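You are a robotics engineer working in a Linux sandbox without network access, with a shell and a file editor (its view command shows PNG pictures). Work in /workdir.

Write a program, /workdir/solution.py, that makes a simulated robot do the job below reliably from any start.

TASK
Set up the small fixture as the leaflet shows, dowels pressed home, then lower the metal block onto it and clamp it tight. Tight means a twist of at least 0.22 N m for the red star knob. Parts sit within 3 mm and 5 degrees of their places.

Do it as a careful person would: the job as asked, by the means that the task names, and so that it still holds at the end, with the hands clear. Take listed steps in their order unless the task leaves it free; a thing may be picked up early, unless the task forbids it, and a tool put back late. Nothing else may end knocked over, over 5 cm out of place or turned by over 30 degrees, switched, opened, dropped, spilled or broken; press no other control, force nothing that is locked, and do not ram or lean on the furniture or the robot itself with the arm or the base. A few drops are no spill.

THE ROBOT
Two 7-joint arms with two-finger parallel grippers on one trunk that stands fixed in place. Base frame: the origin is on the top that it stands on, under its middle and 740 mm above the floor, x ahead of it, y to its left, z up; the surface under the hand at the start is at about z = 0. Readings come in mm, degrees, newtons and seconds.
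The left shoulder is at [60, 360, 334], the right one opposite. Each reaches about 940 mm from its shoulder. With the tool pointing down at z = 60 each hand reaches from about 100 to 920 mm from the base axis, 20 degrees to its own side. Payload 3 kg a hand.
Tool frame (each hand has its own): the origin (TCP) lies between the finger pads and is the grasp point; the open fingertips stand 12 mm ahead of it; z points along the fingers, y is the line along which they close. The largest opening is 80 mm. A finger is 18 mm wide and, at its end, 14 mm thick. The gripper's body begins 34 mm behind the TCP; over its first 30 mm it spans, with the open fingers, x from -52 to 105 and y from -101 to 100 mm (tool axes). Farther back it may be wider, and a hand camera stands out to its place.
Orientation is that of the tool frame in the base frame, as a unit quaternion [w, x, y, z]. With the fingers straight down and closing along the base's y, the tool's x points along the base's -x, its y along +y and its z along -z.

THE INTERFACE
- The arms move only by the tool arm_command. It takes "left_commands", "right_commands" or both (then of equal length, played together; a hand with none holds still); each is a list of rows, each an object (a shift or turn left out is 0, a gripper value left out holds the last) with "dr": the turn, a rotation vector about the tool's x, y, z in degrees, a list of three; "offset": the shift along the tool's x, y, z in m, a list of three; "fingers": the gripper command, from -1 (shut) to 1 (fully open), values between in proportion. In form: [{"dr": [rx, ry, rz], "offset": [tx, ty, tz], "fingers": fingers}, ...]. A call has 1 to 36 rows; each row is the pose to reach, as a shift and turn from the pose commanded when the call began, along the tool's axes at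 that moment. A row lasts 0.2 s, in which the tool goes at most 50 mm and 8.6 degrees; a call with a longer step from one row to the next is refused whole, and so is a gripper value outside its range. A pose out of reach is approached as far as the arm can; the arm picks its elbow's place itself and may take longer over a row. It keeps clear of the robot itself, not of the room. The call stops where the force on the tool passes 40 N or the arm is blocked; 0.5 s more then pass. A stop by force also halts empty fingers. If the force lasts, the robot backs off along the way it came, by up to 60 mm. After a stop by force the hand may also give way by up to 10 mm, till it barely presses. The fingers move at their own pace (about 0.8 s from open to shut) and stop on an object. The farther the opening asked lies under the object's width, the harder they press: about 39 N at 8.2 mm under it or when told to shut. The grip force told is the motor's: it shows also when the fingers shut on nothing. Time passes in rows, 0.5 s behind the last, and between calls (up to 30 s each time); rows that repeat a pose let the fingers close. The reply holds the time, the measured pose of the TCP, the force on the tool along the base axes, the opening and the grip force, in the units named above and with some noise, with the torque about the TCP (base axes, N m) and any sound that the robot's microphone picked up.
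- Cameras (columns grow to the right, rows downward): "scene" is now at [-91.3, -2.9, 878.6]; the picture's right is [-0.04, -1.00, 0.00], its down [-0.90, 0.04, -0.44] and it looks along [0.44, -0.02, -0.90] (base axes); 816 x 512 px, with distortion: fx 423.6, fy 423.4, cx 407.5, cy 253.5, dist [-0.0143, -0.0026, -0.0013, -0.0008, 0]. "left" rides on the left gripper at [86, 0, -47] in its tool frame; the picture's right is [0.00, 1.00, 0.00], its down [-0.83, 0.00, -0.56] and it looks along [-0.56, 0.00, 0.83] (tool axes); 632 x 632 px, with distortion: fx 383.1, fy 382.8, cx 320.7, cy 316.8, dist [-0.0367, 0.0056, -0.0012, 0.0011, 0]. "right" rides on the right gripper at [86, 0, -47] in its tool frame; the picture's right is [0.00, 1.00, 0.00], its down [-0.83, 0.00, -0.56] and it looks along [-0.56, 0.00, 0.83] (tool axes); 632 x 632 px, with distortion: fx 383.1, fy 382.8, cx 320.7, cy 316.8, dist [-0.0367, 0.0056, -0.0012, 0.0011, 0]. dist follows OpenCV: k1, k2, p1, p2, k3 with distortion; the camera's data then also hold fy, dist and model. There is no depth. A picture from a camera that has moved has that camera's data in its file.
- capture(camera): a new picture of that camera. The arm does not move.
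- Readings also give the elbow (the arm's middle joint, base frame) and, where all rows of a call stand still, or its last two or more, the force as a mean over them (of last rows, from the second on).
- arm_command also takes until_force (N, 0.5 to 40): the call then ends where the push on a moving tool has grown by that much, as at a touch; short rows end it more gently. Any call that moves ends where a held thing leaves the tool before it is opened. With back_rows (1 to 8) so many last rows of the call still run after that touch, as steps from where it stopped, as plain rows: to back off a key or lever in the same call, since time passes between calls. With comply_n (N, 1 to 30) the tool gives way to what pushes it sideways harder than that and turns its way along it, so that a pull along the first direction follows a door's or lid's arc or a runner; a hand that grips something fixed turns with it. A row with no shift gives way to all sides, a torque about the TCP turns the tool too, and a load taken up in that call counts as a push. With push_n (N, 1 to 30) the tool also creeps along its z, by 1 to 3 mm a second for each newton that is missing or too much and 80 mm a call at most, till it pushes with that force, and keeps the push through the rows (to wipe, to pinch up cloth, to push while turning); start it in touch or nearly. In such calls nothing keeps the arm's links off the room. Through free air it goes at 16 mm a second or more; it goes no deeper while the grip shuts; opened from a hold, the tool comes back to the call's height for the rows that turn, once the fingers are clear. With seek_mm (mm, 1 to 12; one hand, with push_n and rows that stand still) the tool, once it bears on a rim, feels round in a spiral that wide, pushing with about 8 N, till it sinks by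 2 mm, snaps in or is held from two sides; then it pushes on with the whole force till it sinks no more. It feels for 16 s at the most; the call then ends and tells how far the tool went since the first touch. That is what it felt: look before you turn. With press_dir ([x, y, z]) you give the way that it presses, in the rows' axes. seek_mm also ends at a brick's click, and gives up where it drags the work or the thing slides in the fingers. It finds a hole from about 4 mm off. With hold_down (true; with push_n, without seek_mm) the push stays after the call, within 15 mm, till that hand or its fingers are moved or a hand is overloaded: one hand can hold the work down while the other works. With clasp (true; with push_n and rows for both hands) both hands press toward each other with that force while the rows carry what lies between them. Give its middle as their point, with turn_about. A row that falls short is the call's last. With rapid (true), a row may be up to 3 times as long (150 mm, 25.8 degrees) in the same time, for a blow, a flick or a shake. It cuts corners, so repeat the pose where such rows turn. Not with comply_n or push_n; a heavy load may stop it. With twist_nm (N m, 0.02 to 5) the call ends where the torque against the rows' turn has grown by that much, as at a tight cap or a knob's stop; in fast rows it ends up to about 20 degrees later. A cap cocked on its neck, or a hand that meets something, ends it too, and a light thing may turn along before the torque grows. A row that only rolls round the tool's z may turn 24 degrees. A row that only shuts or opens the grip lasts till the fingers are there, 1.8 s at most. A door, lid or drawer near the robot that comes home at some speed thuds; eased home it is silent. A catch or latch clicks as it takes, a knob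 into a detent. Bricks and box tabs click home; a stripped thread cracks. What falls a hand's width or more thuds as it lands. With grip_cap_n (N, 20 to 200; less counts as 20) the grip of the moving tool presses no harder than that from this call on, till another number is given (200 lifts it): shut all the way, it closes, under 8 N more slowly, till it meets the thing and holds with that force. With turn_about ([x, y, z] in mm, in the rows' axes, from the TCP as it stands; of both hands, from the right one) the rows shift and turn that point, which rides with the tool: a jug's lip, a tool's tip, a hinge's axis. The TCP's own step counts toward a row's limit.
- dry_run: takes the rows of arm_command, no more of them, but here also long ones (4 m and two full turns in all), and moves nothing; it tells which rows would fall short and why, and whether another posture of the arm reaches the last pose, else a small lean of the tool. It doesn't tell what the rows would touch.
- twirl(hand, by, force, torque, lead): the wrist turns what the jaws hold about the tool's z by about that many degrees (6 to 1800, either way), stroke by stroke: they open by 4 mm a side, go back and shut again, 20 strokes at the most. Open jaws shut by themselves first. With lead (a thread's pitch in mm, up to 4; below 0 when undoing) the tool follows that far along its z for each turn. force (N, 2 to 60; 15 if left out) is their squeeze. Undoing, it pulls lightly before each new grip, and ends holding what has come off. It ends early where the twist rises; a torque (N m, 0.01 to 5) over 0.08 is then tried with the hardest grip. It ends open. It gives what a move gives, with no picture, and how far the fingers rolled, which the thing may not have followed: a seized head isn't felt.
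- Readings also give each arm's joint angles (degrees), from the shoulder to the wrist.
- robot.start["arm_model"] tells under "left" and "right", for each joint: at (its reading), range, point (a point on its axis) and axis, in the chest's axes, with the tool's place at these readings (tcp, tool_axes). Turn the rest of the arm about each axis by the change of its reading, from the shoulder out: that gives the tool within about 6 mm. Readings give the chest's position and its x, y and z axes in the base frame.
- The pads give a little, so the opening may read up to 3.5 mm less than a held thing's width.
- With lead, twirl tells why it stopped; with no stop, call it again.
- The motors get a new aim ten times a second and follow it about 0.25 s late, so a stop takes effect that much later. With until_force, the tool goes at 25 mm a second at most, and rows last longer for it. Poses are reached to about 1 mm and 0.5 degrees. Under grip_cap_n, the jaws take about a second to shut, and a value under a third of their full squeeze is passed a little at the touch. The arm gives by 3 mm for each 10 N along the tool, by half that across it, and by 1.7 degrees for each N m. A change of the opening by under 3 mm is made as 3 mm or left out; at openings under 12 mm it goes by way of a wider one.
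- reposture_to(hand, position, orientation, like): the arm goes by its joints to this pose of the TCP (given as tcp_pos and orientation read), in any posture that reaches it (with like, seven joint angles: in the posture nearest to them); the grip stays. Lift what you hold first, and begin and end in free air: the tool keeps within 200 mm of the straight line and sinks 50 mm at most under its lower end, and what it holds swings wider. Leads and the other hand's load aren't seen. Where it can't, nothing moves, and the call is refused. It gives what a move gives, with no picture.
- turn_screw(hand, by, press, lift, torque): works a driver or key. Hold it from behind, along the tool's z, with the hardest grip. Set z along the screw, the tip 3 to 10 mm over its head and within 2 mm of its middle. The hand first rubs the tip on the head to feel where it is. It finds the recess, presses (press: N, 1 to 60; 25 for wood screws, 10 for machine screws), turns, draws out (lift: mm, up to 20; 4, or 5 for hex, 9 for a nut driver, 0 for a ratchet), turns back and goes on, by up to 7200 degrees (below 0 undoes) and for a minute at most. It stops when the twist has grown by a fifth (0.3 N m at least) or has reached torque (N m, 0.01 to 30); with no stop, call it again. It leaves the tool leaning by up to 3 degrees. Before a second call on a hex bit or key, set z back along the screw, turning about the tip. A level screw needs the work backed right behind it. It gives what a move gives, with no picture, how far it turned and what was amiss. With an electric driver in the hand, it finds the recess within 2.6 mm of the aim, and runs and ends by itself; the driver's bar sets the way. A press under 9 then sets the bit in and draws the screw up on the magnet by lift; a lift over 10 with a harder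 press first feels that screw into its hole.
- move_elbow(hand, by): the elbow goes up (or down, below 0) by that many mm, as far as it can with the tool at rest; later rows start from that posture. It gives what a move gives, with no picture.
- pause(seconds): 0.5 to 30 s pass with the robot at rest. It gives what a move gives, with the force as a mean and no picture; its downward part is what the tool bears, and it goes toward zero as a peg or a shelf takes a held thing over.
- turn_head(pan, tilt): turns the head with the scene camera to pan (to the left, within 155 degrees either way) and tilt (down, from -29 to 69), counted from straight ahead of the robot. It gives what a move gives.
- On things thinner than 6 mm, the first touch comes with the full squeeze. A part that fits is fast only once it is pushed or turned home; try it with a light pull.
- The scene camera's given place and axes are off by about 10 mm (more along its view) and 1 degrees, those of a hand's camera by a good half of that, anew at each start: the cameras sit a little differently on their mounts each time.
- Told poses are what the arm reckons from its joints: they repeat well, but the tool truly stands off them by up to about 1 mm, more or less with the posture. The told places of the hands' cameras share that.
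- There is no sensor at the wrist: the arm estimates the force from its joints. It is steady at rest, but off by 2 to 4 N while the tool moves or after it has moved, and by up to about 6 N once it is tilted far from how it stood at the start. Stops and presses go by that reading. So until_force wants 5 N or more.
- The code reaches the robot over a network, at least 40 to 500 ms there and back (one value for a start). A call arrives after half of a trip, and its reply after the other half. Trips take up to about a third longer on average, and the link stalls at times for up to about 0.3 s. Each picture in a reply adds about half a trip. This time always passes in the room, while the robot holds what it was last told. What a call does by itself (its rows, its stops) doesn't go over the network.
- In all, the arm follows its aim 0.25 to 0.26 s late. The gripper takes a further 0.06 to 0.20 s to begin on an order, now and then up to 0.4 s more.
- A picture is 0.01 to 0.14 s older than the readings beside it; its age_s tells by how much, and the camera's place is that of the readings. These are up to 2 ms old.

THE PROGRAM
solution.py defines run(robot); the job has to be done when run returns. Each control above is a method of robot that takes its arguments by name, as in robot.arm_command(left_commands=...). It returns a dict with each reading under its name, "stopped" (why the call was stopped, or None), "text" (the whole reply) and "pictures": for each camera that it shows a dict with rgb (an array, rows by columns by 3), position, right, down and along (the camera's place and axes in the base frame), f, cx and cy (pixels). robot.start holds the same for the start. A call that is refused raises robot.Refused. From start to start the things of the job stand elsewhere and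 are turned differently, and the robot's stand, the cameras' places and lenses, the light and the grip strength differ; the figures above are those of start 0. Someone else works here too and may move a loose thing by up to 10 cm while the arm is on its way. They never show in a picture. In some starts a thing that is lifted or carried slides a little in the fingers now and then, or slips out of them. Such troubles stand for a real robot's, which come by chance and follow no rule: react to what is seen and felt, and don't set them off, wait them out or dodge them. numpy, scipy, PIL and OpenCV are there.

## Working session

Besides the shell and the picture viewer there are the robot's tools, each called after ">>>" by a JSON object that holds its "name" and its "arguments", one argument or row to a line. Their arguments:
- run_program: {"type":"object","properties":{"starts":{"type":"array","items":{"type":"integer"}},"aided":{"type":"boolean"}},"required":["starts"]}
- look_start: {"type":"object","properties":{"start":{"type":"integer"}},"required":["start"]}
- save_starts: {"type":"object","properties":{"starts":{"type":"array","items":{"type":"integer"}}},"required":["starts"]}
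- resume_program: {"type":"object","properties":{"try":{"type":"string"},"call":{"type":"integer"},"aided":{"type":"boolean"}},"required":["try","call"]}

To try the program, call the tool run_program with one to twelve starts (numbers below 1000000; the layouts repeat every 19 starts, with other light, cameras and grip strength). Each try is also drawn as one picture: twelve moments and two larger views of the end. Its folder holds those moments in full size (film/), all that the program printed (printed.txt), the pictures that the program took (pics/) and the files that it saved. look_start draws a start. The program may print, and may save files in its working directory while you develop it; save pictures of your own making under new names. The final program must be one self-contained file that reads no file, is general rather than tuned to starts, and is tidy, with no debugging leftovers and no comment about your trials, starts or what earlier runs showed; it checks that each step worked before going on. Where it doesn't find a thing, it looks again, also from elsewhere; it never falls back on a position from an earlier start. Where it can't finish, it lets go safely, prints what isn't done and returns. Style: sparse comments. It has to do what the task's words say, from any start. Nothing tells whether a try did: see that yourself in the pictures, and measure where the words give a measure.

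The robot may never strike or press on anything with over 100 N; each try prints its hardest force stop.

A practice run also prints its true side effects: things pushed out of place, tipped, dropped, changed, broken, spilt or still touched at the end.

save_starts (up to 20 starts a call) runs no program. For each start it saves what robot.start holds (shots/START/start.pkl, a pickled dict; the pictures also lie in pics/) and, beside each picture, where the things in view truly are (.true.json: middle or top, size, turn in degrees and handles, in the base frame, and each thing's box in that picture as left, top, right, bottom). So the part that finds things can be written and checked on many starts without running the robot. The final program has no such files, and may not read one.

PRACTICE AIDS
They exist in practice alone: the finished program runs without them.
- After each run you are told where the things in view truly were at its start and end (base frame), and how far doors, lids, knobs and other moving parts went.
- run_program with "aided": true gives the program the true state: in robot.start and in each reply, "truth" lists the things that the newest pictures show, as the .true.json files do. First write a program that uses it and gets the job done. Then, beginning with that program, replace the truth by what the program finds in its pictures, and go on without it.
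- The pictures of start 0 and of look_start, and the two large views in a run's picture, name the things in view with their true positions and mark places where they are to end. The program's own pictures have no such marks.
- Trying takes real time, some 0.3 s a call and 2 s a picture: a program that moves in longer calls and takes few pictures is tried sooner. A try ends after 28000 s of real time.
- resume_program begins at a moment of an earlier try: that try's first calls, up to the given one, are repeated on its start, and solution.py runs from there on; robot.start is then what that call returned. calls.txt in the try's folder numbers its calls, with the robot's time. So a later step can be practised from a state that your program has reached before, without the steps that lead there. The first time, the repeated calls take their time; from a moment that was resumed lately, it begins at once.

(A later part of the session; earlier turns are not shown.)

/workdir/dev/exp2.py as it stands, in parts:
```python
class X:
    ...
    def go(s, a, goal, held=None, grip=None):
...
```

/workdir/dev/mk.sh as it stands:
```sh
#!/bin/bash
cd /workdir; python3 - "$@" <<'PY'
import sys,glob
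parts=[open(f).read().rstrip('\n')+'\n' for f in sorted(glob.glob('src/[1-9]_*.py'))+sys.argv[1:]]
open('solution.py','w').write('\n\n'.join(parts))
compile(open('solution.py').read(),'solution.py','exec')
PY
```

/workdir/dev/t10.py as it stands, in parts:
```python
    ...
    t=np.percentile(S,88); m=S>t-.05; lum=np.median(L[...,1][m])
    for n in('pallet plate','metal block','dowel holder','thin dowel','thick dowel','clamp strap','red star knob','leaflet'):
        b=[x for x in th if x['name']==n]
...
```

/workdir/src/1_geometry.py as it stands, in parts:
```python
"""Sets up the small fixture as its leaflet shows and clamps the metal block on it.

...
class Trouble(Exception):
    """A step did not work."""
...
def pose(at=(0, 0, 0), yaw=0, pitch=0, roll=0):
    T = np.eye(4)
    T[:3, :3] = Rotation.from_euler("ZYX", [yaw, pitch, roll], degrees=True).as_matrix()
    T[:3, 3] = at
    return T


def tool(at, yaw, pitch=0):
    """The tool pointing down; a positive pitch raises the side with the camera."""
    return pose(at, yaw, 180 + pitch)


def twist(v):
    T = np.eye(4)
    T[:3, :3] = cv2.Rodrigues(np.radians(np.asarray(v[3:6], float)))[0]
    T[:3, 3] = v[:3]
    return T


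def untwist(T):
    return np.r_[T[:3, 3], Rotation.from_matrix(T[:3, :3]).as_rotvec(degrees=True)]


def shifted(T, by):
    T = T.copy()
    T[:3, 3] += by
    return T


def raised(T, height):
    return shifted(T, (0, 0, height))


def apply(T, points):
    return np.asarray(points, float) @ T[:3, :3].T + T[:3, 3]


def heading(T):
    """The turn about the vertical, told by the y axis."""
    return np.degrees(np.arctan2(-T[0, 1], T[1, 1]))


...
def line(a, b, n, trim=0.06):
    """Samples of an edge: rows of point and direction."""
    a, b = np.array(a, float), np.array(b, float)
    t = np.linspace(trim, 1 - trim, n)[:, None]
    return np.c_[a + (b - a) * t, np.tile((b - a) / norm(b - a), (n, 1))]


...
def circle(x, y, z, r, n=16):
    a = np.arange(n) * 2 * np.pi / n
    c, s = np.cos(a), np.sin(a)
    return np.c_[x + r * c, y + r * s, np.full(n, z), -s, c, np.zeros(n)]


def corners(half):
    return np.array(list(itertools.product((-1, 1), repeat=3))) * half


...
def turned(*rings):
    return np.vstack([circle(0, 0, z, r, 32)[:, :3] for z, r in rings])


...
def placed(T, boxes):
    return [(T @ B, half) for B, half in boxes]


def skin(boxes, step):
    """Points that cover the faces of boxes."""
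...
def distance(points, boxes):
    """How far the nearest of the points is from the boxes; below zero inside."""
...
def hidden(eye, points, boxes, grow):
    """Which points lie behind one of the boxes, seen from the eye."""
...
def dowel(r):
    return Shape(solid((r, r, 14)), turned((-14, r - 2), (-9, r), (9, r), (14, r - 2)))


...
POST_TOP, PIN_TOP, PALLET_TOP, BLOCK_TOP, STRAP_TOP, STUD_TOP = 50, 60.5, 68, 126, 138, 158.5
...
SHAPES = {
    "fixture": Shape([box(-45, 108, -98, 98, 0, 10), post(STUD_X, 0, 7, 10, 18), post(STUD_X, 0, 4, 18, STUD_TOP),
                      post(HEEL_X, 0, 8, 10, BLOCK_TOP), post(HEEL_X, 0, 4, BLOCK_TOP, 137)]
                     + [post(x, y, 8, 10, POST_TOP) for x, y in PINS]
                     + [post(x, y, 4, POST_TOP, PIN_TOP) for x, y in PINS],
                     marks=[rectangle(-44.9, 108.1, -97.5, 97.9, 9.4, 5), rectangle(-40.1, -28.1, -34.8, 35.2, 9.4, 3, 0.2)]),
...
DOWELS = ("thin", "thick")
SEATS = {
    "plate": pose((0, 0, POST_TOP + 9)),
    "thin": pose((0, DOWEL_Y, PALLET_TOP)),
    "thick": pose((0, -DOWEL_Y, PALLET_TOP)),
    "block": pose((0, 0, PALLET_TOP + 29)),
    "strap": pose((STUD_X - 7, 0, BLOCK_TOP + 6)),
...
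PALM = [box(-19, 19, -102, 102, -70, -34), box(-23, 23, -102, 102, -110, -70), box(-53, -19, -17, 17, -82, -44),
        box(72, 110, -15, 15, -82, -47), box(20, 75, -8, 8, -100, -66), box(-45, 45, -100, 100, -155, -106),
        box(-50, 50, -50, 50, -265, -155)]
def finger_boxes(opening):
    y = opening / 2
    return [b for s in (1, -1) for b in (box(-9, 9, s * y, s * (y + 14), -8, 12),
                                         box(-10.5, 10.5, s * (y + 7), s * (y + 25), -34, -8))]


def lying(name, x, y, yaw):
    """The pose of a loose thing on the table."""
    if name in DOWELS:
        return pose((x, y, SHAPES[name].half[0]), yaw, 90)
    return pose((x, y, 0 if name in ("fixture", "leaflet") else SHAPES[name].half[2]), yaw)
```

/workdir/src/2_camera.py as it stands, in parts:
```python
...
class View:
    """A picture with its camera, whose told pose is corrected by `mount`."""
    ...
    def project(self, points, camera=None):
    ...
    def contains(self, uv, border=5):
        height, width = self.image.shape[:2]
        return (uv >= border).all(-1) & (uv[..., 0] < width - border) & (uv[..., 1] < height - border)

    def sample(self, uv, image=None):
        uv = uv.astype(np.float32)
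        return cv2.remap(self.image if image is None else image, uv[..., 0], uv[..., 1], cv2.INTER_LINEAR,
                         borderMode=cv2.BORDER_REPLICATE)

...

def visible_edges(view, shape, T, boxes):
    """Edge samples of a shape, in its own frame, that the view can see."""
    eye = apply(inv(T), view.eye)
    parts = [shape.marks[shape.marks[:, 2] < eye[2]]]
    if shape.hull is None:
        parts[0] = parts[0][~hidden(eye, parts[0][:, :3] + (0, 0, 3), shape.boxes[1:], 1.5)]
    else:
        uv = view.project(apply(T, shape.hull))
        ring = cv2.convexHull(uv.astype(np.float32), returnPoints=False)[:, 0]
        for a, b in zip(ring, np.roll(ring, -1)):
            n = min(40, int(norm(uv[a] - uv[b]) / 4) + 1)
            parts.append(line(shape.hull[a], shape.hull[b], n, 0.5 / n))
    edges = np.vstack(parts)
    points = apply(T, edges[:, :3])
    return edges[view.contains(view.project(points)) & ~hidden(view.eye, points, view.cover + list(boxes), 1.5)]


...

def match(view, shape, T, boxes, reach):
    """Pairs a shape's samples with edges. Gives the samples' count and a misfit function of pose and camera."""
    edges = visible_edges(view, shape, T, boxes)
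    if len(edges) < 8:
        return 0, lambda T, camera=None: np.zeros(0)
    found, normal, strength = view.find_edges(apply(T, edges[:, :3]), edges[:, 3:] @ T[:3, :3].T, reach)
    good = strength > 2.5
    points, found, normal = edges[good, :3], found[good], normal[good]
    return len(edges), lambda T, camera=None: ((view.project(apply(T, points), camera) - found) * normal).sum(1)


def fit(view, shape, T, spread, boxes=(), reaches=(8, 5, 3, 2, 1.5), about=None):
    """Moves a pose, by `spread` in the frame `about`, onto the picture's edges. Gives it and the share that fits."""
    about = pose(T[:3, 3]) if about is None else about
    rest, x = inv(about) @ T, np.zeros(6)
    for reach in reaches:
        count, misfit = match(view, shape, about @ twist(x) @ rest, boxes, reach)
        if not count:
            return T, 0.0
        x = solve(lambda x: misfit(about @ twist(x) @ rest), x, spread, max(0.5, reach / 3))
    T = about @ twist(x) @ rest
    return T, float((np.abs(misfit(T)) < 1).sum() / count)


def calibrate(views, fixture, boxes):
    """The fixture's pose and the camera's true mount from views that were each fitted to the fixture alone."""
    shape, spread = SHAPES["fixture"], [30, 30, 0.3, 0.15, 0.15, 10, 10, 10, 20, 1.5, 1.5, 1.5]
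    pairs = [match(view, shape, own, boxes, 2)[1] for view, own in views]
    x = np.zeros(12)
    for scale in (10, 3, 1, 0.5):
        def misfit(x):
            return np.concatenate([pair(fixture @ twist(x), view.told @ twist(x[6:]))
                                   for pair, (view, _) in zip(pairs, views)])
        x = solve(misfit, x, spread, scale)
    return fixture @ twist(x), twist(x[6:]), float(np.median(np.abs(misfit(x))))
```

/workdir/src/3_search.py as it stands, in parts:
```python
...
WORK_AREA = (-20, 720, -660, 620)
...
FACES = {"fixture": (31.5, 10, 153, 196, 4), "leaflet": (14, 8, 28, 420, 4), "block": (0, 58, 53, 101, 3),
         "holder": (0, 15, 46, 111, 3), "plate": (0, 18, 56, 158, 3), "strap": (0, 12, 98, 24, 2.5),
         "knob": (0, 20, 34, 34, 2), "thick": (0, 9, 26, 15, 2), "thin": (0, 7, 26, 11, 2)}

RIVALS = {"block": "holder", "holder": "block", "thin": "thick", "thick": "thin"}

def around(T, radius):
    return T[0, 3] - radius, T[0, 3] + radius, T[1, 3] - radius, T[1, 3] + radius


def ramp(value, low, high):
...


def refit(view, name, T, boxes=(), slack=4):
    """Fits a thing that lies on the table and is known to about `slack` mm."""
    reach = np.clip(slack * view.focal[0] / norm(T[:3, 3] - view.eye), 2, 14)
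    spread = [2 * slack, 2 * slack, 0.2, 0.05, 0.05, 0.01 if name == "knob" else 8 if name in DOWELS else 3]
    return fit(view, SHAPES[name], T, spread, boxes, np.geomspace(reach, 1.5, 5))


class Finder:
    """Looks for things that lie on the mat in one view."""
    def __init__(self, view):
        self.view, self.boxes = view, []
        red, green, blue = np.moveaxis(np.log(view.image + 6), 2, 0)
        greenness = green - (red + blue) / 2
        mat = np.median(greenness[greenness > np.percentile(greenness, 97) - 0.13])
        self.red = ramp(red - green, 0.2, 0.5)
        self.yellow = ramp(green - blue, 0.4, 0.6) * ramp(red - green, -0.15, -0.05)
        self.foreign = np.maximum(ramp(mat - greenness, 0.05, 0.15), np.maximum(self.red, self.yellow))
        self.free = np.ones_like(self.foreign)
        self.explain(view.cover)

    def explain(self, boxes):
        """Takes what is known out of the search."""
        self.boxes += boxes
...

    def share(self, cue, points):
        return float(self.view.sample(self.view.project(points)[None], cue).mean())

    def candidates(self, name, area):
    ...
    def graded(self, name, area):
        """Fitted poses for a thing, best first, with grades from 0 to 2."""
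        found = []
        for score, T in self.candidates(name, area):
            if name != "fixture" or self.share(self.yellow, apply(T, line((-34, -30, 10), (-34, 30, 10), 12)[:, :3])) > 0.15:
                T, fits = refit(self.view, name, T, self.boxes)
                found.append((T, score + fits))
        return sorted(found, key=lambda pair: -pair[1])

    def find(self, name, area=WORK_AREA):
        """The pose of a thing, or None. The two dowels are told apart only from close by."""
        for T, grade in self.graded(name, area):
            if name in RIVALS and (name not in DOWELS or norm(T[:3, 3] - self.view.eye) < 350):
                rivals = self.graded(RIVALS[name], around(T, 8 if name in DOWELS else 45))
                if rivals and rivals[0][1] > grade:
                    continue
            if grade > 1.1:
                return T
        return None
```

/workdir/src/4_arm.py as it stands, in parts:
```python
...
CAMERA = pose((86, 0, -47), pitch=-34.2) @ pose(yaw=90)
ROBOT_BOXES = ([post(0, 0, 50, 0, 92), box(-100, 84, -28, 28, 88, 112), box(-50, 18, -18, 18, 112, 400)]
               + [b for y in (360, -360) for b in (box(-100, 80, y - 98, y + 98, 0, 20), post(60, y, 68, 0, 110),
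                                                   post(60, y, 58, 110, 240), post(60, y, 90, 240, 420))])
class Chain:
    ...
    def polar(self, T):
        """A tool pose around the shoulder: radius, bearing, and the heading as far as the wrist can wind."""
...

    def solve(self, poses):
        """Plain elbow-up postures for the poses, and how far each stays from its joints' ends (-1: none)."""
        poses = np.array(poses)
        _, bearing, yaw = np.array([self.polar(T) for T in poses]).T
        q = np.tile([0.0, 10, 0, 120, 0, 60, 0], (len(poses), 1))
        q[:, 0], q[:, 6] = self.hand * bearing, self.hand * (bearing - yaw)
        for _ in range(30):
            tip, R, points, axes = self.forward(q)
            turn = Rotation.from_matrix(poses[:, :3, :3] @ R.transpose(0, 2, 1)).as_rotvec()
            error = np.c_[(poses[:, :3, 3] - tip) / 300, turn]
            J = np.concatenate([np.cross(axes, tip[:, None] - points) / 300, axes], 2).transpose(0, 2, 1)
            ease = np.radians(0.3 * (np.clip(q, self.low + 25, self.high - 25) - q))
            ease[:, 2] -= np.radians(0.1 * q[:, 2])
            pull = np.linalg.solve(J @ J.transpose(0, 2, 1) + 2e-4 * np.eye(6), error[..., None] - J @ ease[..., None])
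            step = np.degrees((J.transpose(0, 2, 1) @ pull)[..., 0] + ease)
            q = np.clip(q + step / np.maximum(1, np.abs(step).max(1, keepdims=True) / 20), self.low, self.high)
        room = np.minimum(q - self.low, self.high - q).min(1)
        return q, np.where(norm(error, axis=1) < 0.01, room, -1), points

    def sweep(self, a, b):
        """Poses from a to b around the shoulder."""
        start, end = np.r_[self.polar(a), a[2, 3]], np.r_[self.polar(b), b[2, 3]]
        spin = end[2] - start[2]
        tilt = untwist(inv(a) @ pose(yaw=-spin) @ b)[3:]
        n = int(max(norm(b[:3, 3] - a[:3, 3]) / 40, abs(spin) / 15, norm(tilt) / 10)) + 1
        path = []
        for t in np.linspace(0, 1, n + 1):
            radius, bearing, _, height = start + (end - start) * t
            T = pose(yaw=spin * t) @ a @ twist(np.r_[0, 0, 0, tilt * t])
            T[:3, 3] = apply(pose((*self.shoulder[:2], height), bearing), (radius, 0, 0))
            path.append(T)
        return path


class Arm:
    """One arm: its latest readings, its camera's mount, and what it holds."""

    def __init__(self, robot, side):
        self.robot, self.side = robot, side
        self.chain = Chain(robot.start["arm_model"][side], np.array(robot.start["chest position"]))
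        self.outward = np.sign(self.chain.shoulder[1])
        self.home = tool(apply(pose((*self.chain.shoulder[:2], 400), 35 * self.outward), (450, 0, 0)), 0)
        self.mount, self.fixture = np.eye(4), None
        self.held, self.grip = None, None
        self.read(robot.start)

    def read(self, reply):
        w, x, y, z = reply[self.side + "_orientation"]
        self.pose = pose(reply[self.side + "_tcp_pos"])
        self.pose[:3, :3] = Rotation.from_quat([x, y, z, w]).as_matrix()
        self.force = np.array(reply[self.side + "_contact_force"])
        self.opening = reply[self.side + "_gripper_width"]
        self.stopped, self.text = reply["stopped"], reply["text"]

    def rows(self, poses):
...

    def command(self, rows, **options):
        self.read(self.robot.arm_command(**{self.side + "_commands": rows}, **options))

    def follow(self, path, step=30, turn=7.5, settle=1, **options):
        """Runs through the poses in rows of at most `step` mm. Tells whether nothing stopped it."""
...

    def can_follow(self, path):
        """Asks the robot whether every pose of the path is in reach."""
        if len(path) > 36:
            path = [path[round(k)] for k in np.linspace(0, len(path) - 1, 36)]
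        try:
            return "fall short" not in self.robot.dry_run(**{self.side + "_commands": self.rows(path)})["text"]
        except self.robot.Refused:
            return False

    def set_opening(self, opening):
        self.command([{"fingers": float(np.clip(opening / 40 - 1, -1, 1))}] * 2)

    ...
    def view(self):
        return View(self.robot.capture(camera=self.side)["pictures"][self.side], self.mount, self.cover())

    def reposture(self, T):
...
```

```bash
cd /workdir; python3 - <<'EOF'
s=open('src/2_camera.py').read()
a=s.index("def visible_edges"); b=s.index("def solve(")
s=s[:a]+'''def own_edges(view, shape, T):
    """Samples of the marks and the outline that a shape shows to the view."""
    eye = apply(inv(T), view.eye)
    parts = [shape.marks[shape.marks[:, 2] < eye[2]]]
    if shape.hull is None:
        parts[0] = parts[0][~hidden(eye, parts[0][:, :3] + (0, 0, 3), shape.boxes[1:], 1.5)]
    elif ((apply(T, shape.hull) - view.eye) @ view.pose[:3, 2]).min() > 10:
        uv = view.project(apply(T, shape.hull))
        ring = cv2.convexHull(uv.astype(np.float32), returnPoints=False)[:, 0]
        for a, b in zip(ring, np.roll(ring, -1)):
            n = min(40, int(norm(uv[a] - uv[b]) / 4) + 1)
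            parts.append(line(shape.hull[a], shape.hull[b], n, 0.5 / n))
    return np.vstack(parts)


def visible_edges(view, members, T, boxes):
    """Edge samples that the view can see of a group: its members' names with their poses in it."""
    found = []
    for name, place in members.items():
        edges = own_edges(view, SHAPES[name], T @ place)
        edges = np.c_[apply(place, edges[:, :3]), edges[:, 3:] @ place[:3, :3].T]
        points = apply(T, edges[:, :3])
        others = boxes_of({other: T @ P for other, P in members.items() if other != name})
        found.append(edges[view.contains(view.project(points)) & ~hidden(view.eye, points, [*view.cover, *boxes, *others], 1.5)])
    return np.vstack(found)


'''+s[b:]
s=s.replace("def match(view, shape, T, boxes, reach):","def match(view, members, T, boxes, reach):").replace("Pairs a shape's samples","Pairs a group's samples").replace("visible_edges(view, shape, T, boxes)","visible_edges(view, members, T, boxes)")
s=s.replace("def fit(view, shape, T,","def fit(view, members, T,").replace("match(view, shape, about","match(view, members, about")
s=s.replace('''    shape, spread = SHAPES["fixture"], [''','''    spread = [''').replace('match(view, shape, own, boxes, 2)','match(view, alone("fixture"), own, boxes, 2)')
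open('src/2_camera.py','w').write(s)

s=open('src/1_geometry.py').read()
s=s.replace('''def lying(name''','''def alone(name):
    return {name: np.eye(4)}


def boxes_of(things):
    return [b for name, T in things.items() for b in placed(T, SHAPES[name].boxes)]


def lying(name''')
s=s.replace("turned((-14, r - 2), (-9, r), (9, r), (14, r - 2)))","turned((-14, r - 2), (-10, r), (10, r), (14, r - 2)), [circle(0, 0, 14, r - 2, 24)])")
open('src/1_geometry.py','w').write(s)

s=open('src/3_search.py').read()
s=s.replace("fit(view, SHAPES[name], T,","fit(view, alone(name), T,")
s=s.replace('RIVALS = {"block": "holder", "holder": "block", "thin": "thick", "thick": "thin"}','RIVALS = {"block": "holder", "holder": "block"}\nFRONT_HOLES = [(y, z) for y in (-43, 43) for z in (20.5, -3.5)]')
s=s.replace('''        greenness = green - (red + blue) / 2
        mat = np.median(greenness[greenness > np.percentile(greenness, 97) - 0.13])
''','''        self.green, self.greenness = green, green - (red + blue) / 2
        mat = np.median(self.greenness[self.greenness > np.percentile(self.greenness, 97) - 0.13])
''').replace("ramp(mat - greenness,","ramp(mat - self.greenness,")
s=s.replace('''    def share(self, cue, points):
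        return float(self.view.sample(self.view.project(points)[None], cue).mean())
''','''    def read(self, cue, T, points):
        return self.view.sample(self.view.project(apply(T, np.array(points, ndmin=3))), cue)
''')
s=s.replace("self.share(self.yellow, apply(T, line((-34, -30, 10), (-34, 30, 10), 12)[:, :3])) > 0.15","self.read(self.yellow, T, np.linspace((-34, -30, 10), (-34, 30, 10), 12)).mean() > 0.15")
s=s[:s.index("    def find(self, name")]+'''    def find(self, name, area=WORK_AREA):
        """The pose of a thing, or None. Either dowel passes for the other."""
        for T, grade in self.graded(name, area):
            rivals = self.graded(RIVALS[name], around(T, 45)) if name in RIVALS else []
            if grade > max([1.1] + [other for _, other in rivals]):
                return T
        return None

    def dowel_name(self, T):
        """Tells the dowels apart, from close by, by the band that does not mirror the mat."""
        along, across = np.mgrid[-7:7.1, -13:13.1:0.5]
        profile = self.read(self.greenness, raised(T, 1), np.dstack([0 * along, across, along])).mean(0)
        band = np.maximum(np.median(np.r_[profile[:5], profile[-5:]]) - profile, 0)
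        return "thick" if band.sum() / 2 > 12.2 * np.sort(band)[-5:].mean() else "thin"

    def facing_front(self, T):
        """The block's pose, turned so that the face with the small holes looks along -x."""
        side = np.sign(apply(inv(T), self.view.eye)[0])
        disc = circle(0, 0, 0, 1)[:, [2, 0, 1]]
        inside, outside = (np.median(self.read(self.green, T, [disc * r + (28 * side, y, z) for y, z in FRONT_HOLES]), 1)
                           for r in (1.5, 6.5))
        self.darkness = outside - inside
        has_holes = np.median(outside - inside) > 0.25
        return T if has_holes == (side < 0) else T @ pose(yaw=180)

    def on_lobe(self, T):
        """The knob's pose, turned so that a lobe points along x."""
        ring = circle(0, 0, 9, 17, 60)[:, :3]
        wave = self.read(self.red, T, ring)[0] @ np.exp(5j * np.arctan2(ring[:, 1], ring[:, 0]))
        return T @ pose(yaw=np.degrees(np.angle(wave)) / 5)
'''
open('src/3_search.py','w').write(s)

s=open('src/4_arm.py').read()
a=s.index("    def sweep(self, a, b):"); b=s.index("class Arm:")
s=s[:a]+'''    def sweep(self, a, b):
        """Poses on the straight way from a to b, bent where it comes too near to the shoulder."""
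        start, end = self.polar(a), self.polar(b)
        spin = end[2] - start[2]
        tilt = untwist(inv(a) @ pose(yaw=-spin) @ b)[3:]
        n = int(max(norm(b[:3, 3] - a[:3, 3]) / 30, abs(spin) / 12, norm(tilt) / 8)) + 1
        path = []
        for t in np.linspace(0, 1, n + 1):
            T = pose(yaw=spin * t) @ a @ twist(np.r_[0, 0, 0, tilt * t])
            T[:3, 3] = a[:3, 3] + (b[:3, 3] - a[:3, 3]) * t
            out = T[:2, 3] - self.shoulder[:2]
            T[:2, 3] += out * max(0, min(430, start[0] + (end[0] - start[0]) * t) / norm(out) - 1)
            path.append(T)
        return path


'''+s[b:]
a=s.index("    def can_follow"); b=s.index("    def set_opening")
s=s[:a]+'''    def can_follow(self, *paths):
        """Asks the robot whether it can run through the paths, one after the other."""
        each = 36 // len(paths)
        poses = [path[round(k)] for path in paths for k in np.linspace(len(path) - 1, 0, min(each, len(path)))[::-1]]
        try:
            return "fall short" not in self.robot.dry_run(**{self.side + "_commands": self.rows(poses)})["text"]
        except self.robot.Refused:
            return False

    def load(self):
        return placed(self.grip, SHAPES[self.held].boxes) if self.held else []

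'''+s[b:]
s=s.replace('''        self.stopped, self.text = reply["stopped"], reply["text"]''','''        self.joints = np.array(reply[self.side + "_joint angles"])
        self.stopped, self.text = reply["stopped"], reply["text"]''')
open('src/4_arm.py','w').write(s)
EOF
cat > src/5_plan.py <<'EOF'
# ---------------------------------------------------------------- planning

WIDTHS = {"plate": 56, "block": 56, "strap": 24, "knob": 38, "thin": 12, "thick": 16}
HAND_CORNERS = np.vstack([apply(B, corners(half)) for B, half in PALM])
BACK_LIMIT = 745
JAW_SLACK = 16
DOWEL_START = 7.5
FLAT = pose(pitch=-90)


def tip_depth(pitch):
    """How far the pads' lowest corner lies under the TCP."""
    return 12 * np.cos(np.radians(pitch)) + 9 * abs(np.sin(np.radians(pitch)))


def grasps(name):
    """Tool poses in the frame of a part with which it can be fitted: pose, width and cost."""
    floor, width = 1.5 - SHAPES[name].half[0 if name in DOWELS else 2], WIDTHS[name]
    if name in ("plate", "block"):
        for side, pitch, off in itertools.product((1, -1), (0, 15, 30, 40), (0, 12, 18, 24, 30, 38)):
            z = floor + tip_depth(pitch) if name == "plate" else 17
            yield tool((0, -side * off, z), -90 * side, pitch), width, off / 8 + pitch / 40
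    elif name == "strap":
        for yaw, pitch, x in itertools.product((0, 180), (0, 20, -12), (-10, -22, -34)):
            yield tool((x, 0, floor + tip_depth(pitch)), yaw, pitch), width, abs(x) / 15 + abs(pitch) / 15 + (yaw == 0) / 2
    elif name == "knob":
        yield tool((0, 0, 4), 0), width, 0
    else:
        # A leaning hand leaves the dowel's -z end free and can stand it upright.
        for pitch in (45, 35, -22):
            at = (tip_depth(90 - abs(pitch)) + DOWEL_START - 12.5, 0, floor + tip_depth(pitch))
            yield FLAT @ tool(at, 180 * (pitch < 0), pitch), width, abs(pitch - 45) / 60


def rough_grasps(name):
    """Tool poses with which a part can be moved about on the table."""
    if name in DOWELS:
        for (yaw, width), pitch in itertools.product(((0, 0), (20, 8), (-20, 8), (90, 28 - WIDTHS[name])), (0, 25)):
            at = (0, 0, 1.5 - SHAPES[name].half[0] + tip_depth(pitch))
            yield FLAT @ tool(at, yaw, pitch), WIDTHS[name] + width, abs(yaw) / 40 + pitch / 40
    elif name == "knob":
        for pitch in (0, 20, 35):
            yield tool((0, 0, 6), 0, pitch), WIDTHS[name], pitch / 30
    else:
        yield from grasps(name)


def alike(name, T):
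    """The poses in which a lying part looks the same."""
    turns = {"knob": range(0, 360, 36), "thin": (0, 180), "thick": (0, 180)}.get(name, (0,))
    return [moved(T, T[:2, 3], turn) for turn in turns]


def moved(T, to, turn=0):
    return pose((*to, 0), turn) @ pose((*-T[:2, 3], 0)) @ T


def seats(name):
    """The poses in the fixture in which a part may be let go."""
    if name in DOWELS:
        return [pose((*SEATS[name][:2, 3], PALLET_TOP + 14 - DOWEL_START), yaw) for yaw in range(0, 360, 15)]
    if name == "knob":
        return [SEATS[name] @ pose(yaw=yaw) for yaw in range(0, 360, 30)]
    return [SEATS[name]]


def looking(target, yaw, pitch, span):
    """The tool pose that aims the hand's camera at a point."""
    camera = tool((0, 0, 0), yaw, pitch) @ CAMERA
    return tool(target - camera[:3, 2] * span - camera[:3, 3], yaw, pitch)


def links(joints):
    """Points along the forearm and wrist."""
    return np.vstack([np.linspace(joints[3], joints[5], 8), joints[6]])


class Room:
    """What stands around one arm, as boxes and as points."""

    def __init__(self, arm, things, extra=()):
        self.chain = arm.chain
        self.boxes = boxes_of(things)
        self.points = np.vstack([apply(T, SHAPES[name].points) for name, T in things.items()]
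                                + [skin([*ROBOT_BOXES, *extra], 20)])

    def near(self, centre, radius):
        return self.points[norm(self.points - centre, axis=1) < radius]

    def gap(self, T, opening, load=()):
        """The least distance from a hand with its load to anything; the table counts for the palm alone."""
        boxes = placed(T, [*PALM, *load]) + placed(raised(T, 7), finger_boxes(opening))
        outline = apply(T, HAND_CORNERS)
        return min(distance(self.near(apply(T, (0, 0, -90)), 240), boxes), outline[:, 2].min(),
                   BACK_LIMIT - outline[:, 0].max(), 60)

    def arm_is_clear(self, joints):
        points = links(joints)
        return min(points[:, 2].min(), distance(points, self.boxes), BACK_LIMIT - points[:, 0].max()) > 66

    def strain(self, poses, opening, lifts=(0, 30, 60), least=4):
        """A cost for each pose with its way up: high where it is tight or hard to reach, infinite if impossible."""
        costs = np.full(len(poses), np.inf)
        _, play, joints = self.chain.solve([raised(T, lift) for lift in (lifts[0], lifts[-1]) for T in poses])
        play = play.reshape(2, -1).min(0)
        for k in np.flatnonzero(play > 2):
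            if self.arm_is_clear(joints[k]) and self.gap(poses[k], opening) >= least:
                gap = min(self.gap(raised(poses[k], lift), opening) for lift in lifts)
                if gap >= least:
                    costs[k] = 4 * least / gap + 25 / min(play[k], 40)
        return costs

    def route(self, a, b, opening, load=()):
        """A way from a to b that rises no higher than it must."""
        for floor in range(int(min(a[2, 3], b[2, 3])), 460, 20):
            path = self.chain.sweep(*(raised(T, max(0, floor - T[2, 3])) for T in (a, b)))
            _, play, joints = self.chain.solve(path)
            if (all(self.gap(T, opening, load) >= min(20, self.gap(raised(T, 300), opening, load)) for T in path)
                    and all(map(self.arm_is_clear, joints[play > 0]))):
                break
        return path + [b]
EOF
cat > src/6_job.py <<'EOF'
# ---------------------------------------------------------------- the job

STEPS = ("plate", "thin", "thick", "block", "strap", "knob")
# How far over its seat a part first meets the fixture.
ENTRY = {"plate": PIN_TOP - POST_TOP, "thin": DOWEL_START, "thick": DOWEL_START, "block": 14,
         "strap": STUD_TOP - BLOCK_TOP, "knob": STUD_TOP - STRAP_TOP}


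class Workplace:
    """Knows where things are, and moves the arms among them."""

    def __init__(self, robot):
        self.robot = robot
        self.arms = [Arm(robot, side) for side in ("left", "right")]
        self.things = {}
        self.members = alone("fixture")
        self.scene_shift = np.zeros(3)

    def known(self, arm, *without):
        """The poses of all things, the fixture's as this arm reckons it."""
        fixture = self.things["fixture"] if arm.fixture is None else arm.fixture
        poses = {**self.things, **{name: fixture @ seat for name, seat in self.members.items()}}
        return {name: T for name, T in poses.items() if name not in (*without, arm.held)}

    def room(self, arm, *without):
        other, = (other for other in self.arms if other is not arm)
        return Room(arm, self.known(arm, *without), placed(other.home, PALM))

    def park(self, arm):
        if norm(arm.pose[:3, 3] - arm.home[:3, 3]) > 10:
            path = self.room(arm).route(arm.pose, arm.home, arm.opening) if "fixture" in self.things else None
            if not (path and arm.can_follow(path) and arm.follow(path)):
                arm.follow([raised(arm.pose, max(0, 400 - arm.pose[2, 3]))])
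        if np.abs(arm.joints - arm.chain.solve([arm.home])[0][0]).max() > 12:
            arm.reposture(arm.home)

    def travel(self, arm, goal):
        for other in self.arms:
            if other is not arm:
                self.park(other)
        room = self.room(arm)
        path = room.route(arm.pose, goal, arm.opening, arm.load())
        if not arm.can_follow(path):
            if not arm.held:
                self.park(arm)
                path = room.route(arm.pose, goal, arm.opening)
            if not arm.can_follow(path):
                raise Trouble(f"the {arm.side} arm finds no way")
        if not arm.follow(path, settle=2):
            raise Trouble(f"the {arm.side} arm was stopped on its way: {arm.stopped}")

    def go_to_best(self, poses, opening, least, arms=None, without=(), costs=0):
        """Takes the arm that suits best to the easiest of the poses."""
        options = []
        for arm in arms or self.arms:
            strain = self.room(arm, *without).strain(poses, opening, (0, 30), least) + costs + (arm.joints[0] is None)
            options += [(cost, arm, T) for cost, T in zip(strain, poses) if np.isfinite(cost)]
        for _, arm, T in sorted(options, key=lambda option: option[0])[:8]:
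            if not arm.can_follow(self.room(arm).route(arm.pose, T, opening)):
                self.park(arm)
                if not arm.can_follow(self.room(arm).route(arm.pose, T, opening)):
                    continue
            arm.set_opening(opening)
            self.travel(arm, T)
            return arm
        raise Trouble("no hand can get there")

    def look_at(self, target, marks=(), pitches=(30, 15), yaws=range(0, 360, 30), span=210, arms=None, without=()):
        """A hand's picture of a point, from a side where nothing hides the marks."""
        poses = [looking(target, yaw, pitch, span) for pitch in pitches for yaw in yaws]
        boxes = boxes_of(self.known(self.arms[0], *without))
        marks = np.vstack([target, *marks])
        costs = [20 * hidden((T @ CAMERA)[:3, 3], marks, boxes, 2).mean() + k // len(yaws) / 2 for k, T in enumerate(poses)]
        arm = self.go_to_best(poses, 80, 15, arms, costs=np.array(costs))
        return arm, arm.view()

    def notice(self, view, again):
        """Searches a view for the loose things: where they were, if `again`, and then everywhere."""
        finder = Finder(view)
        if "fixture" in self.things:
            finder.explain(boxes_of({name: self.things["fixture"] @ seat for name, seat in self.members.items()}))
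        loose = [name for name in FACES if name not in self.things or again and name not in self.members]
        loose = [name for name in loose if name == "fixture" or name not in self.members]
        for name in [name for name in loose if name in self.things]:
            T = finder.find(name, around(self.things[name], 22))
            if T is not None:
                loose.remove(name)
                finder.explain(boxes_of({name: T}))
        if not again:
            finder.explain(boxes_of(self.things))
        missed = []
        for name in loose:
            T = finder.find(name)
            if T is None:
                missed.append(name)
            else:
                self.things[name] = T
                finder.explain(boxes_of({name: T}))
        return missed

    def scene(self):
        view = View(self.robot.capture(camera="scene")["pictures"]["scene"])
        view.pose = shifted(view.pose, self.scene_shift)
        return view

    def survey(self):
        for arm in self.arms:
            self.park(arm)
        return self.notice(self.scene(), True)

    def search(self, name):
        """Looks over the whole mat with the hands' cameras."""
        self.things.pop(name, None)
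        for x, y in ((330, -330), (330, 330), (200, 0), (520, -430), (520, 430), (450, 0), (250, -520), (250, 520)):
            try:
                _, view = self.look_at((x, y, 0), span=380)
            except Trouble:
                continue
            if name not in self.notice(view, False):
                return
        raise Trouble(f"the {name} is nowhere to be seen")

    def calibrate(self, arm):
        """Finds the fixture as this arm reckons it, and how the arm's camera sits."""
        views, guess = [], self.things["fixture"]
        boxes = boxes_of(self.known(arm, "fixture"))
        for yaw, pitch, span in ((0, 30, 280), (45, 15, 280), (-90, 0, 260), (-135, 15, 280), (-45, 10, 260), (-180, 30, 280)):
            try:
                _, view = self.look_at(apply(guess, (31, 0, 10)), (), (pitch,), [heading(guess) + yaw * arm.outward], span, [arm],
                                       ["fixture"])
            except Trouble:
                continue
            T = Finder(view).find("fixture", around(guess @ pose((31, 0, 0)), 60))
            if T is not None:
                T, fits = fit(view, alone("fixture"), T, [20, 20, 20, 1, 1, 3], boxes, (14, 8, 5, 3, 2))
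                views += [(view, T)] * (fits > 0.6)
            if len(views) == 4:
                break
        if len(views) < 3:
            raise Trouble("the fixture is not seen well")
        fixture, mount, misfit = calibrate(views, lying("fixture", *views[0][1][:2, 3], heading(views[0][1])), boxes)
        if misfit > 0.6:
            raise Trouble("the pictures of the fixture disagree")
        arm.fixture, arm.mount = fixture, mount
        shift = np.r_[fixture[:2, 3] - guess[:2, 3], 0]
        self.scene_shift += shift
        self.things = {**{name: shifted(T, shift) for name, T in self.things.items()}, "fixture": fixture}

    def refresh(self, arm, view, *without):
        """Corrects the poses of the loose things that a hand's picture shows."""
        for name, T in self.known(arm, *self.members, *without).items():
            if norm(T[:3, 3] - view.eye) < (600 if name == "leaflet" else 380):
                T, fits = refit(view, name, T, boxes_of(self.known(arm, name)), 7)
                if fits > 0.65:
                    self.things[name] = T

    def inspect(self, name):
        """Finds a part with a hand's camera, with the way round that it lies."""
        if name in self.survey() and name not in self.things:
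            self.search(name)
        for attempt in range(4):
            T = self.things[name]
            marks = apply(T, corners(SHAPES[name].half))
            if name == "block":
                yaws = [heading(T) + side + turn for side in (0, 180) for turn in (0, 25, -25)]
                arm, view = self.look_at(T[:3, 3], marks, (0, -12, 8), yaws, 230, without=[name])
            else:
                arm, view = self.look_at(T[:3, 3], marks, without=[name])
            finder = Finder(view)
            finder.explain(boxes_of({member: arm.fixture @ seat for member, seat in self.members.items()}))
            found = finder.find(name, around(T, 25))
            if found is None:
                if name in self.survey() or attempt:
                    self.search(name)
                continue
            seen = finder.dowel_name(found) if name in DOWELS else name
            if seen != name and seen not in self.members:
                self.things[name], self.things[seen] = self.things.get(seen), lying(seen, *found[:2, 3], heading(found))
                if self.things[name] is None:
                    self.search(name)
                continue
            self.things[name] = {"block": finder.facing_front, "knob": finder.on_lobe}.get(name, np.array)(found)
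            self.refresh(arm, view, name)
            return
        raise Trouble(f"the {name} is not seen well")


class Job(Workplace):
    """Handles the parts."""

    def fittings(self, name):
        """The ways to hold a part so that it can be fitted: cost, arm, grasp, width and seat."""
        found = []
        for arm in self.arms:
            room = self.room(arm, name)
            for grasp, width, cost in grasps(name):
                strain = room.strain([arm.fixture @ seat @ grasp for seat in seats(name)], width + 8, (0, 30, 60, 90))
                found += [(cost + strain[k], arm, grasp, width, seats(name)[k])
                          for k in strain.argsort()[:3] if np.isfinite(strain[k])]
        return found

    def picks(self, name, poses, ways):
        """Pairs poses of a part with ways to hold it, cheapest first."""
        found = []
        for arm in self.arms:
            pairs = [(way, T) for way in ways if way[1] is arm for T in poses]
            for width in {way[3] for way, _ in pairs}:
                some = [(way, T) for way, T in pairs if way[3] == width]
                strain = self.room(arm, name).strain([T @ way[2] for way, T in some], width + JAW_SLACK)
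                found += [(way[0] + cost, T, *way[1:]) for (way, T), cost in zip(some, strain) if np.isfinite(cost)]
        return sorted(found, key=lambda pick: pick[0])

    def can_carry(self, arm, name, grasp, width, T, goal, over):
        """Asks the robot whether it can go for the part and take it from T to the goal."""
        load = placed(inv(grasp), SHAPES[name].boxes)
        there = self.room(arm).route(arm.pose, raised(T @ grasp, 50), width + JAW_SLACK) + [T @ grasp]
        on = self.room(arm, name).route(raised(T @ grasp, 25), raised(goal @ grasp, over), width, load) + [goal @ grasp]
        return arm.can_follow(there, on)

    def bring(self, name):
        """Picks a part up, first moving it to where it can be taken the right way if need be. Gives arm and seat."""
        ways = self.fittings(name)
        for _ in range(3):
            self.inspect(name)
            for _, T, arm, grasp, width, seat in self.picks(name, alike(name, self.things[name]), ways)[:10]:
                if self.can_carry(arm, name, grasp, width, T, arm.fixture @ seat, ENTRY[name] + 25):
                    self.pick(arm, name, T, grasp, width)
                    return arm, seat
            if not self.shift(name, ways):
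                self.drag(name)
        raise Trouble(f"the {name} cannot be taken the right way")

    def free_spots(self, name, start):
        """Open places on the mat, the best first."""
        points = self.room(self.arms[0], name).points[:, :2]
        radius, rated = norm(SHAPES[name].half), []
        for spot in itertools.product(range(160, 540, 40), range(-440, 441, 40)):
            clear = norm(points - spot, axis=1).min() - radius
            if clear > 20:
                rated.append((norm(start - spot) / 100 + 6 * max(0, 1 - clear / 100), spot))
        return [spot for _, spot in sorted(rated)]

    def shift(self, name, ways):
        """Sets a part down where it can be taken in one of the ways."""
        rough = [(cost, arm, grasp, width, None) for arm in self.arms for grasp, width, cost in rough_grasps(name)]
        holds = self.picks(name, alike(name, self.things[name]), rough)[:8]
        ways = sorted(ways, key=lambda way: way[0])[:10]
        for spot in self.free_spots(name, self.things[name][:2, 3])[:40:2] if holds else ():
            turned_ways = self.picks(name, [moved(self.things[name], spot, turn) for turn in range(0, 360, 30)], ways)
            for cost, place, *_ in turned_ways[:6]:
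                for _, T, arm, grasp, width, _ in holds if cost < ways[0][0] + 3 else ():
                    for _, goal, *_ in self.picks(name, alike(name, place), [(0, arm, grasp, width, None)])[:2]:
                        if self.can_carry(arm, name, grasp, width, T, goal, 25):
                            self.pick(arm, name, T, grasp, width)
                            self.put_down(arm, goal @ grasp)
                            return True
        return False

    def drag(self, name):
        raise Trouble("drag")

    def pick(self, arm, name, T, grasp, width):
        """Goes down over a part, looking again on the way, and lifts it."""
        others = boxes_of(self.known(arm, name))
        arm.set_opening(width + JAW_SLACK)
        self.travel(arm, raised(T @ grasp, 50))
        seen, fits = refit(arm.view(), name, T, others)
        if fits < 0.4:
            raise Trouble(f"the {name} is no longer where it was")
        T = seen
        if not (arm.follow([raised(T @ grasp, 22)], 10, until_force=10) and arm.follow([raised(T @ grasp, 5)], 4, until_force=10)
                and arm.follow([T @ grasp], 3, until_force=10)):
            raise Trouble(f"the fingers met something beside the {name}")
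        seen, fits = refit(arm.view(), name, T, others, 1.5)
        if fits < 0.25:
            raise Trouble(f"the {name} is not between the fingers")
        arm.set_opening(0)
        if not -4 < arm.opening - (28 if width > WIDTHS[name] + 10 else WIDTHS[name]) < 2:
            arm.set_opening(width + JAW_SLACK)
            raise Trouble(f"the {name} was not gripped well")
        arm.held, arm.grip = name, self.between_pads(inv(arm.pose) @ T, inv(grasp))
        if not arm.follow([raised(arm.pose, 25)], 8, settle=2):
            raise Trouble(f"the {name} was not lifted")

    @staticmethod
    def between_pads(grip, planned):
        """A part's pose in the hand, as the closing jaws leave it."""
        off = untwist(grip @ inv(planned))
        return twist(off * (1, 0, 1, 0, 1, 0)) @ planned

    def put_down(self, arm, goal):
        name = arm.held
        self.travel(arm, raised(goal, 25))
        arm.follow([raised(goal, -1)], 2, until_force=8)
        self.things[name] = arm.pose @ arm.grip
        self.let_go(arm)

    def let_go(self, arm):
        arm.set_opening(arm.opening + 10)
        arm.held = None
        arm.follow([raised(arm.pose, 45)], 8)

    def watch(self, arm):
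        """Measures, in one picture, how the part sits in the fingers and where the fixture is."""
        name, view = arm.held, arm.view()
        spread = [1, 0.3, 1, 0.3, 2, 0.3] if name in (*DOWELS, "knob") else [4, 1, 4, 0.5, 5, 0.5]
        part, fits = fit(view, alone(name), arm.pose @ arm.grip, spread, (), (14, 10, 6, 3, 2, 1.5), arm.pose)
        if fits < 0.3 or arm.opening < WIDTHS[name] - 4:
            raise Trouble(f"the {name} does not sit in the fingers")
        arm.grip = inv(arm.pose) @ part
        boxes = boxes_of({**self.known(arm, *self.members), name: part})
        fixture, fits = fit(view, self.members, arm.fixture, [2, 2, 1, 0.15, 0.15, 0.5], boxes, (8, 5, 3, 2, 1.5))
        return fixture if fits > 0.5 else arm.fixture

    def lower(self, arm, seat):
        """Lowers the held part to its seat in the fixture."""
        name = arm.held
        self.travel(arm, raised(arm.fixture @ seat, ENTRY[name] + 25) @ inv(arm.grip))
        goal = self.watch(arm) @ seat @ inv(arm.grip)
        for height in (12, 6, 3):
            arm.follow([raised(goal, ENTRY[name] + height)], 5, settle=2, until_force=10)
        arm.follow([raised(goal, 0 if name in DOWELS else -2)], 1.5, until_force=7 if name in DOWELS else 10)
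        return arm.pose[2, 3] - goal[2, 3]

    def press(self, name):
        top = apply(self.things["fixture"], SEATS[name][:3, 3]) + (0, 0, 14 + 12)
        arm = self.go_to_best([tool(top + (0, 0, 20), yaw) for yaw in range(0, 360, 30)], 0, 10, without=[name])
        goal = tool(apply(arm.fixture, SEATS[name][:3, 3]) + (0, 0, 14 + 12), heading(arm.pose))
        arm.view()
        arm.follow([raised(goal, 12)], 4)
        arm.follow([raised(goal, -6)], 1.5, until_force=6)
        for _ in range(20):
            arm.follow([raised(arm.pose, -1.2)], 2, settle=2)
            if arm.force[2] > 33 or arm.stopped:
                break
        arm.follow([raised(goal, 30)], 8)
        arm.view()

    def mount(self, name):
        arm, seat = self.bring(name)
        short = self.lower(arm, seat)
        arm.view()
        print("short by", short)
        if name == "knob":
            for _ in range(8):
                arm.read(self.robot.twirl(hand=arm.side, by=720, force=20, torque=0.35, lead=1.25))
                print(arm.text)
                arm.view()
            return
        if short > (4 if name in DOWELS else 1.5):
            raise Trouble(f"the {name} does not go home")
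        self.let_go(arm)
        self.members[name] = SEATS[name]
        del self.things[name]
        if name in DOWELS:
            self.press(name)

    def recover(self):
        for arm in self.arms:
            if arm.held:
                raise Trouble("held")
            arm.follow([raised(arm.pose, 50)], 8)

    def work(self):
        self.survey()
        for arm in self.arms:
            self.calibrate(arm)
        for name in STEPS:
            for attempt in range(4):
                try:
                    self.mount(name)
                    break
                except Trouble as trouble:
                    print("trouble:", trouble)
                    self.recover()
            else:
                return


def run(robot):
    Job(robot).work()
EOF
cat > dev/debug.py <<'EOF'
import pickle, time, functools
np.set_printoptions(suppress=True, precision=1, linewidth=200)
NAMES = {'pallet plate': 'plate', 'metal block': 'block', 'clamp strap': 'strap', 'thin dowel': 'thin', 'thick dowel': 'thick',
         'red star knob': 'knob', 'leaflet': 'leaflet', 'dowel holder': 'holder'}
DBG = dict(n=0, depth=0, job=None, stack=[], calls=0, clock=0)
def _log(*a): print(' ' * DBG['depth'], *a)
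def _short(x):
    if isinstance(x, Arm): return x.side
    if isinstance(x, np.ndarray) and x.shape == (4, 4): return f'<{x[:3, 3]} y{heading(x):.1f}>'
    if isinstance(x, tuple): return '(' + ', '.join(_short(y) for y in x) + ')'
    return str(x)[:40] if isinstance(x, (str, int, float, bool, type(None), np.floating)) else type(x).__name__
class _Robot:
    def __init__(s, r): s.r = r; s.start = r.start; s.Refused = r.Refused
    def __getattr__(s, k):
        f = getattr(s.r, k)
        def g(**kw):
            DBG['calls'] += 1
            try: r = f(**kw)
            except s.Refused as e: _log('REFUSED', k, e); raise
            DBG['clock'] = r.get('clock', DBG['clock'])
            if k == 'dry_run':
                if 'fall short' in r['text']: _log('dry_run:', r['text'][:200].replace('\n', ' '))
            elif k == 'capture':
                DBG['n'] += 1; cam = kw['camera']; job = DBG['job']; arm = next((a for a in job.arms if a.side == cam), None)
                tag = [t for t in DBG['stack'] if t not in ('look_at',)][-1:]
                d = dict(pic=r['pictures'][cam], truth=r.get('truth'), things=dict(job.things), members=dict(job.members), shift=job.scene_shift)
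                if arm: d.update(mount=arm.mount, tool=arm.pose, opening=arm.opening, fixture=arm.fixture, held=arm.held, grip=arm.grip)
                pickle.dump(d, open(f"{DBG['n']:03d}_{cam[0]}_{''.join(tag)}.pkl", 'wb'))
                t = [(t['centre'], t['yaw'], t['tilt']) for t in r.get('truth') or [] if NAMES.get(t['name']) == DBG.get('part')]
                _log(f"pic {DBG['n']:03d} {cam} #{DBG['calls']}", *t)
            else:
                h = kw.get('hand') or ('left' if 'left_commands' in kw else 'right')
                extra = [l for l in r['text'].split('\n') if not l.startswith(('left_', 'right_', 'chest', 'head', 'clock', 'left joints', 'right joints', 'stops so far'))]
                _log(f"#{DBG['calls']} t{DBG['clock']:.0f} {k[:6]} {h[0]}", np.array(r[h + '_tcp_pos']), 'f', np.array(r[h + '_contact_force']), 'o', r[h + '_gripper_width'],
                     {a: b for a, b in kw.items() if not a.endswith('commands') and a not in ('hand', 'position', 'orientation', 'like')} or '', ' | '.join(extra)[:330].replace('; the commanded pose now lies on the row\'s line, as far along as the tool got', '').replace('the force on the tool changed by as much as was asked', 'TOUCH'))
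            return r
        return g
def _trace(cls, names):
    for n in names.split():
        if not hasattr(cls, n): continue
        def wrap_(f, n=n):
            def g(self, *a, **k):
                if n == 'mount':
                    DBG['part'] = a[0]
                    state = dict(things=self.things, members=self.members, scene_shift=self.scene_shift, arms=[(x.mount, x.fixture) for x in self.arms], start={k: v for k, v in self.robot.start.items() if k != 'pictures'})
                    pickle.dump(state, open(f"state_{a[0]}_{DBG['calls']}.st", 'wb'))
                _log('>', n, *map(_short, a[:3])); DBG['depth'] += 1; DBG['stack'].append(n)
                try:
                    r = f(self, *a, **k)
                    if r is not None and n not in ('look_at', 'go_to_best'): _log('=', r if n == 'survey' else _short(r))
                    if n == 'calibrate': _log(untwist(a[0].fixture), untwist(a[0].mount))
                    if n == 'inspect': _log(_short(self.things[a[0]]))
                    if n in ('pick', 'watch'): _log('grip', a[0].grip[:3, 3], a[0].grip[:3, 2] * 100)
                    return r
                finally: DBG['depth'] -= 1; DBG['stack'].pop()
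            return g
        setattr(cls, n, wrap_(getattr(cls, n)))
_trace(Job, 'survey search calibrate inspect bring shift drag pick put_down let_go watch lower press mount recover tighten check feel_in final_check')
_fit = fit
def fit(view, members, T, *a, **k):
    U, q = _fit(view, members, T, *a, **k)
    if DBG['stack'] and DBG['stack'][-1] in ('pick', 'watch', 'check', 'press', 'lower'):
        _log('fit', '+'.join(members), U[:3, 3] - T[:3, 3], untwist(inv(T) @ U)[3:], 'q %.2f' % q, 'at', U[:3, 3])
    return U, q
_ff = Finder.facing_front
def _ff2(self, T):
    r = _ff(self, T); _log('darkness', getattr(self, 'darkness', 0) * 10); return r
Finder.facing_front = _ff2
_init = Job.__init__
def _init2(self, robot):
    DBG['job'] = self; _init(self, _Robot(robot))
Job.__init__ = _init2
EOF
dev/mk.sh dev/debug.py
```

```text
(no output)
```

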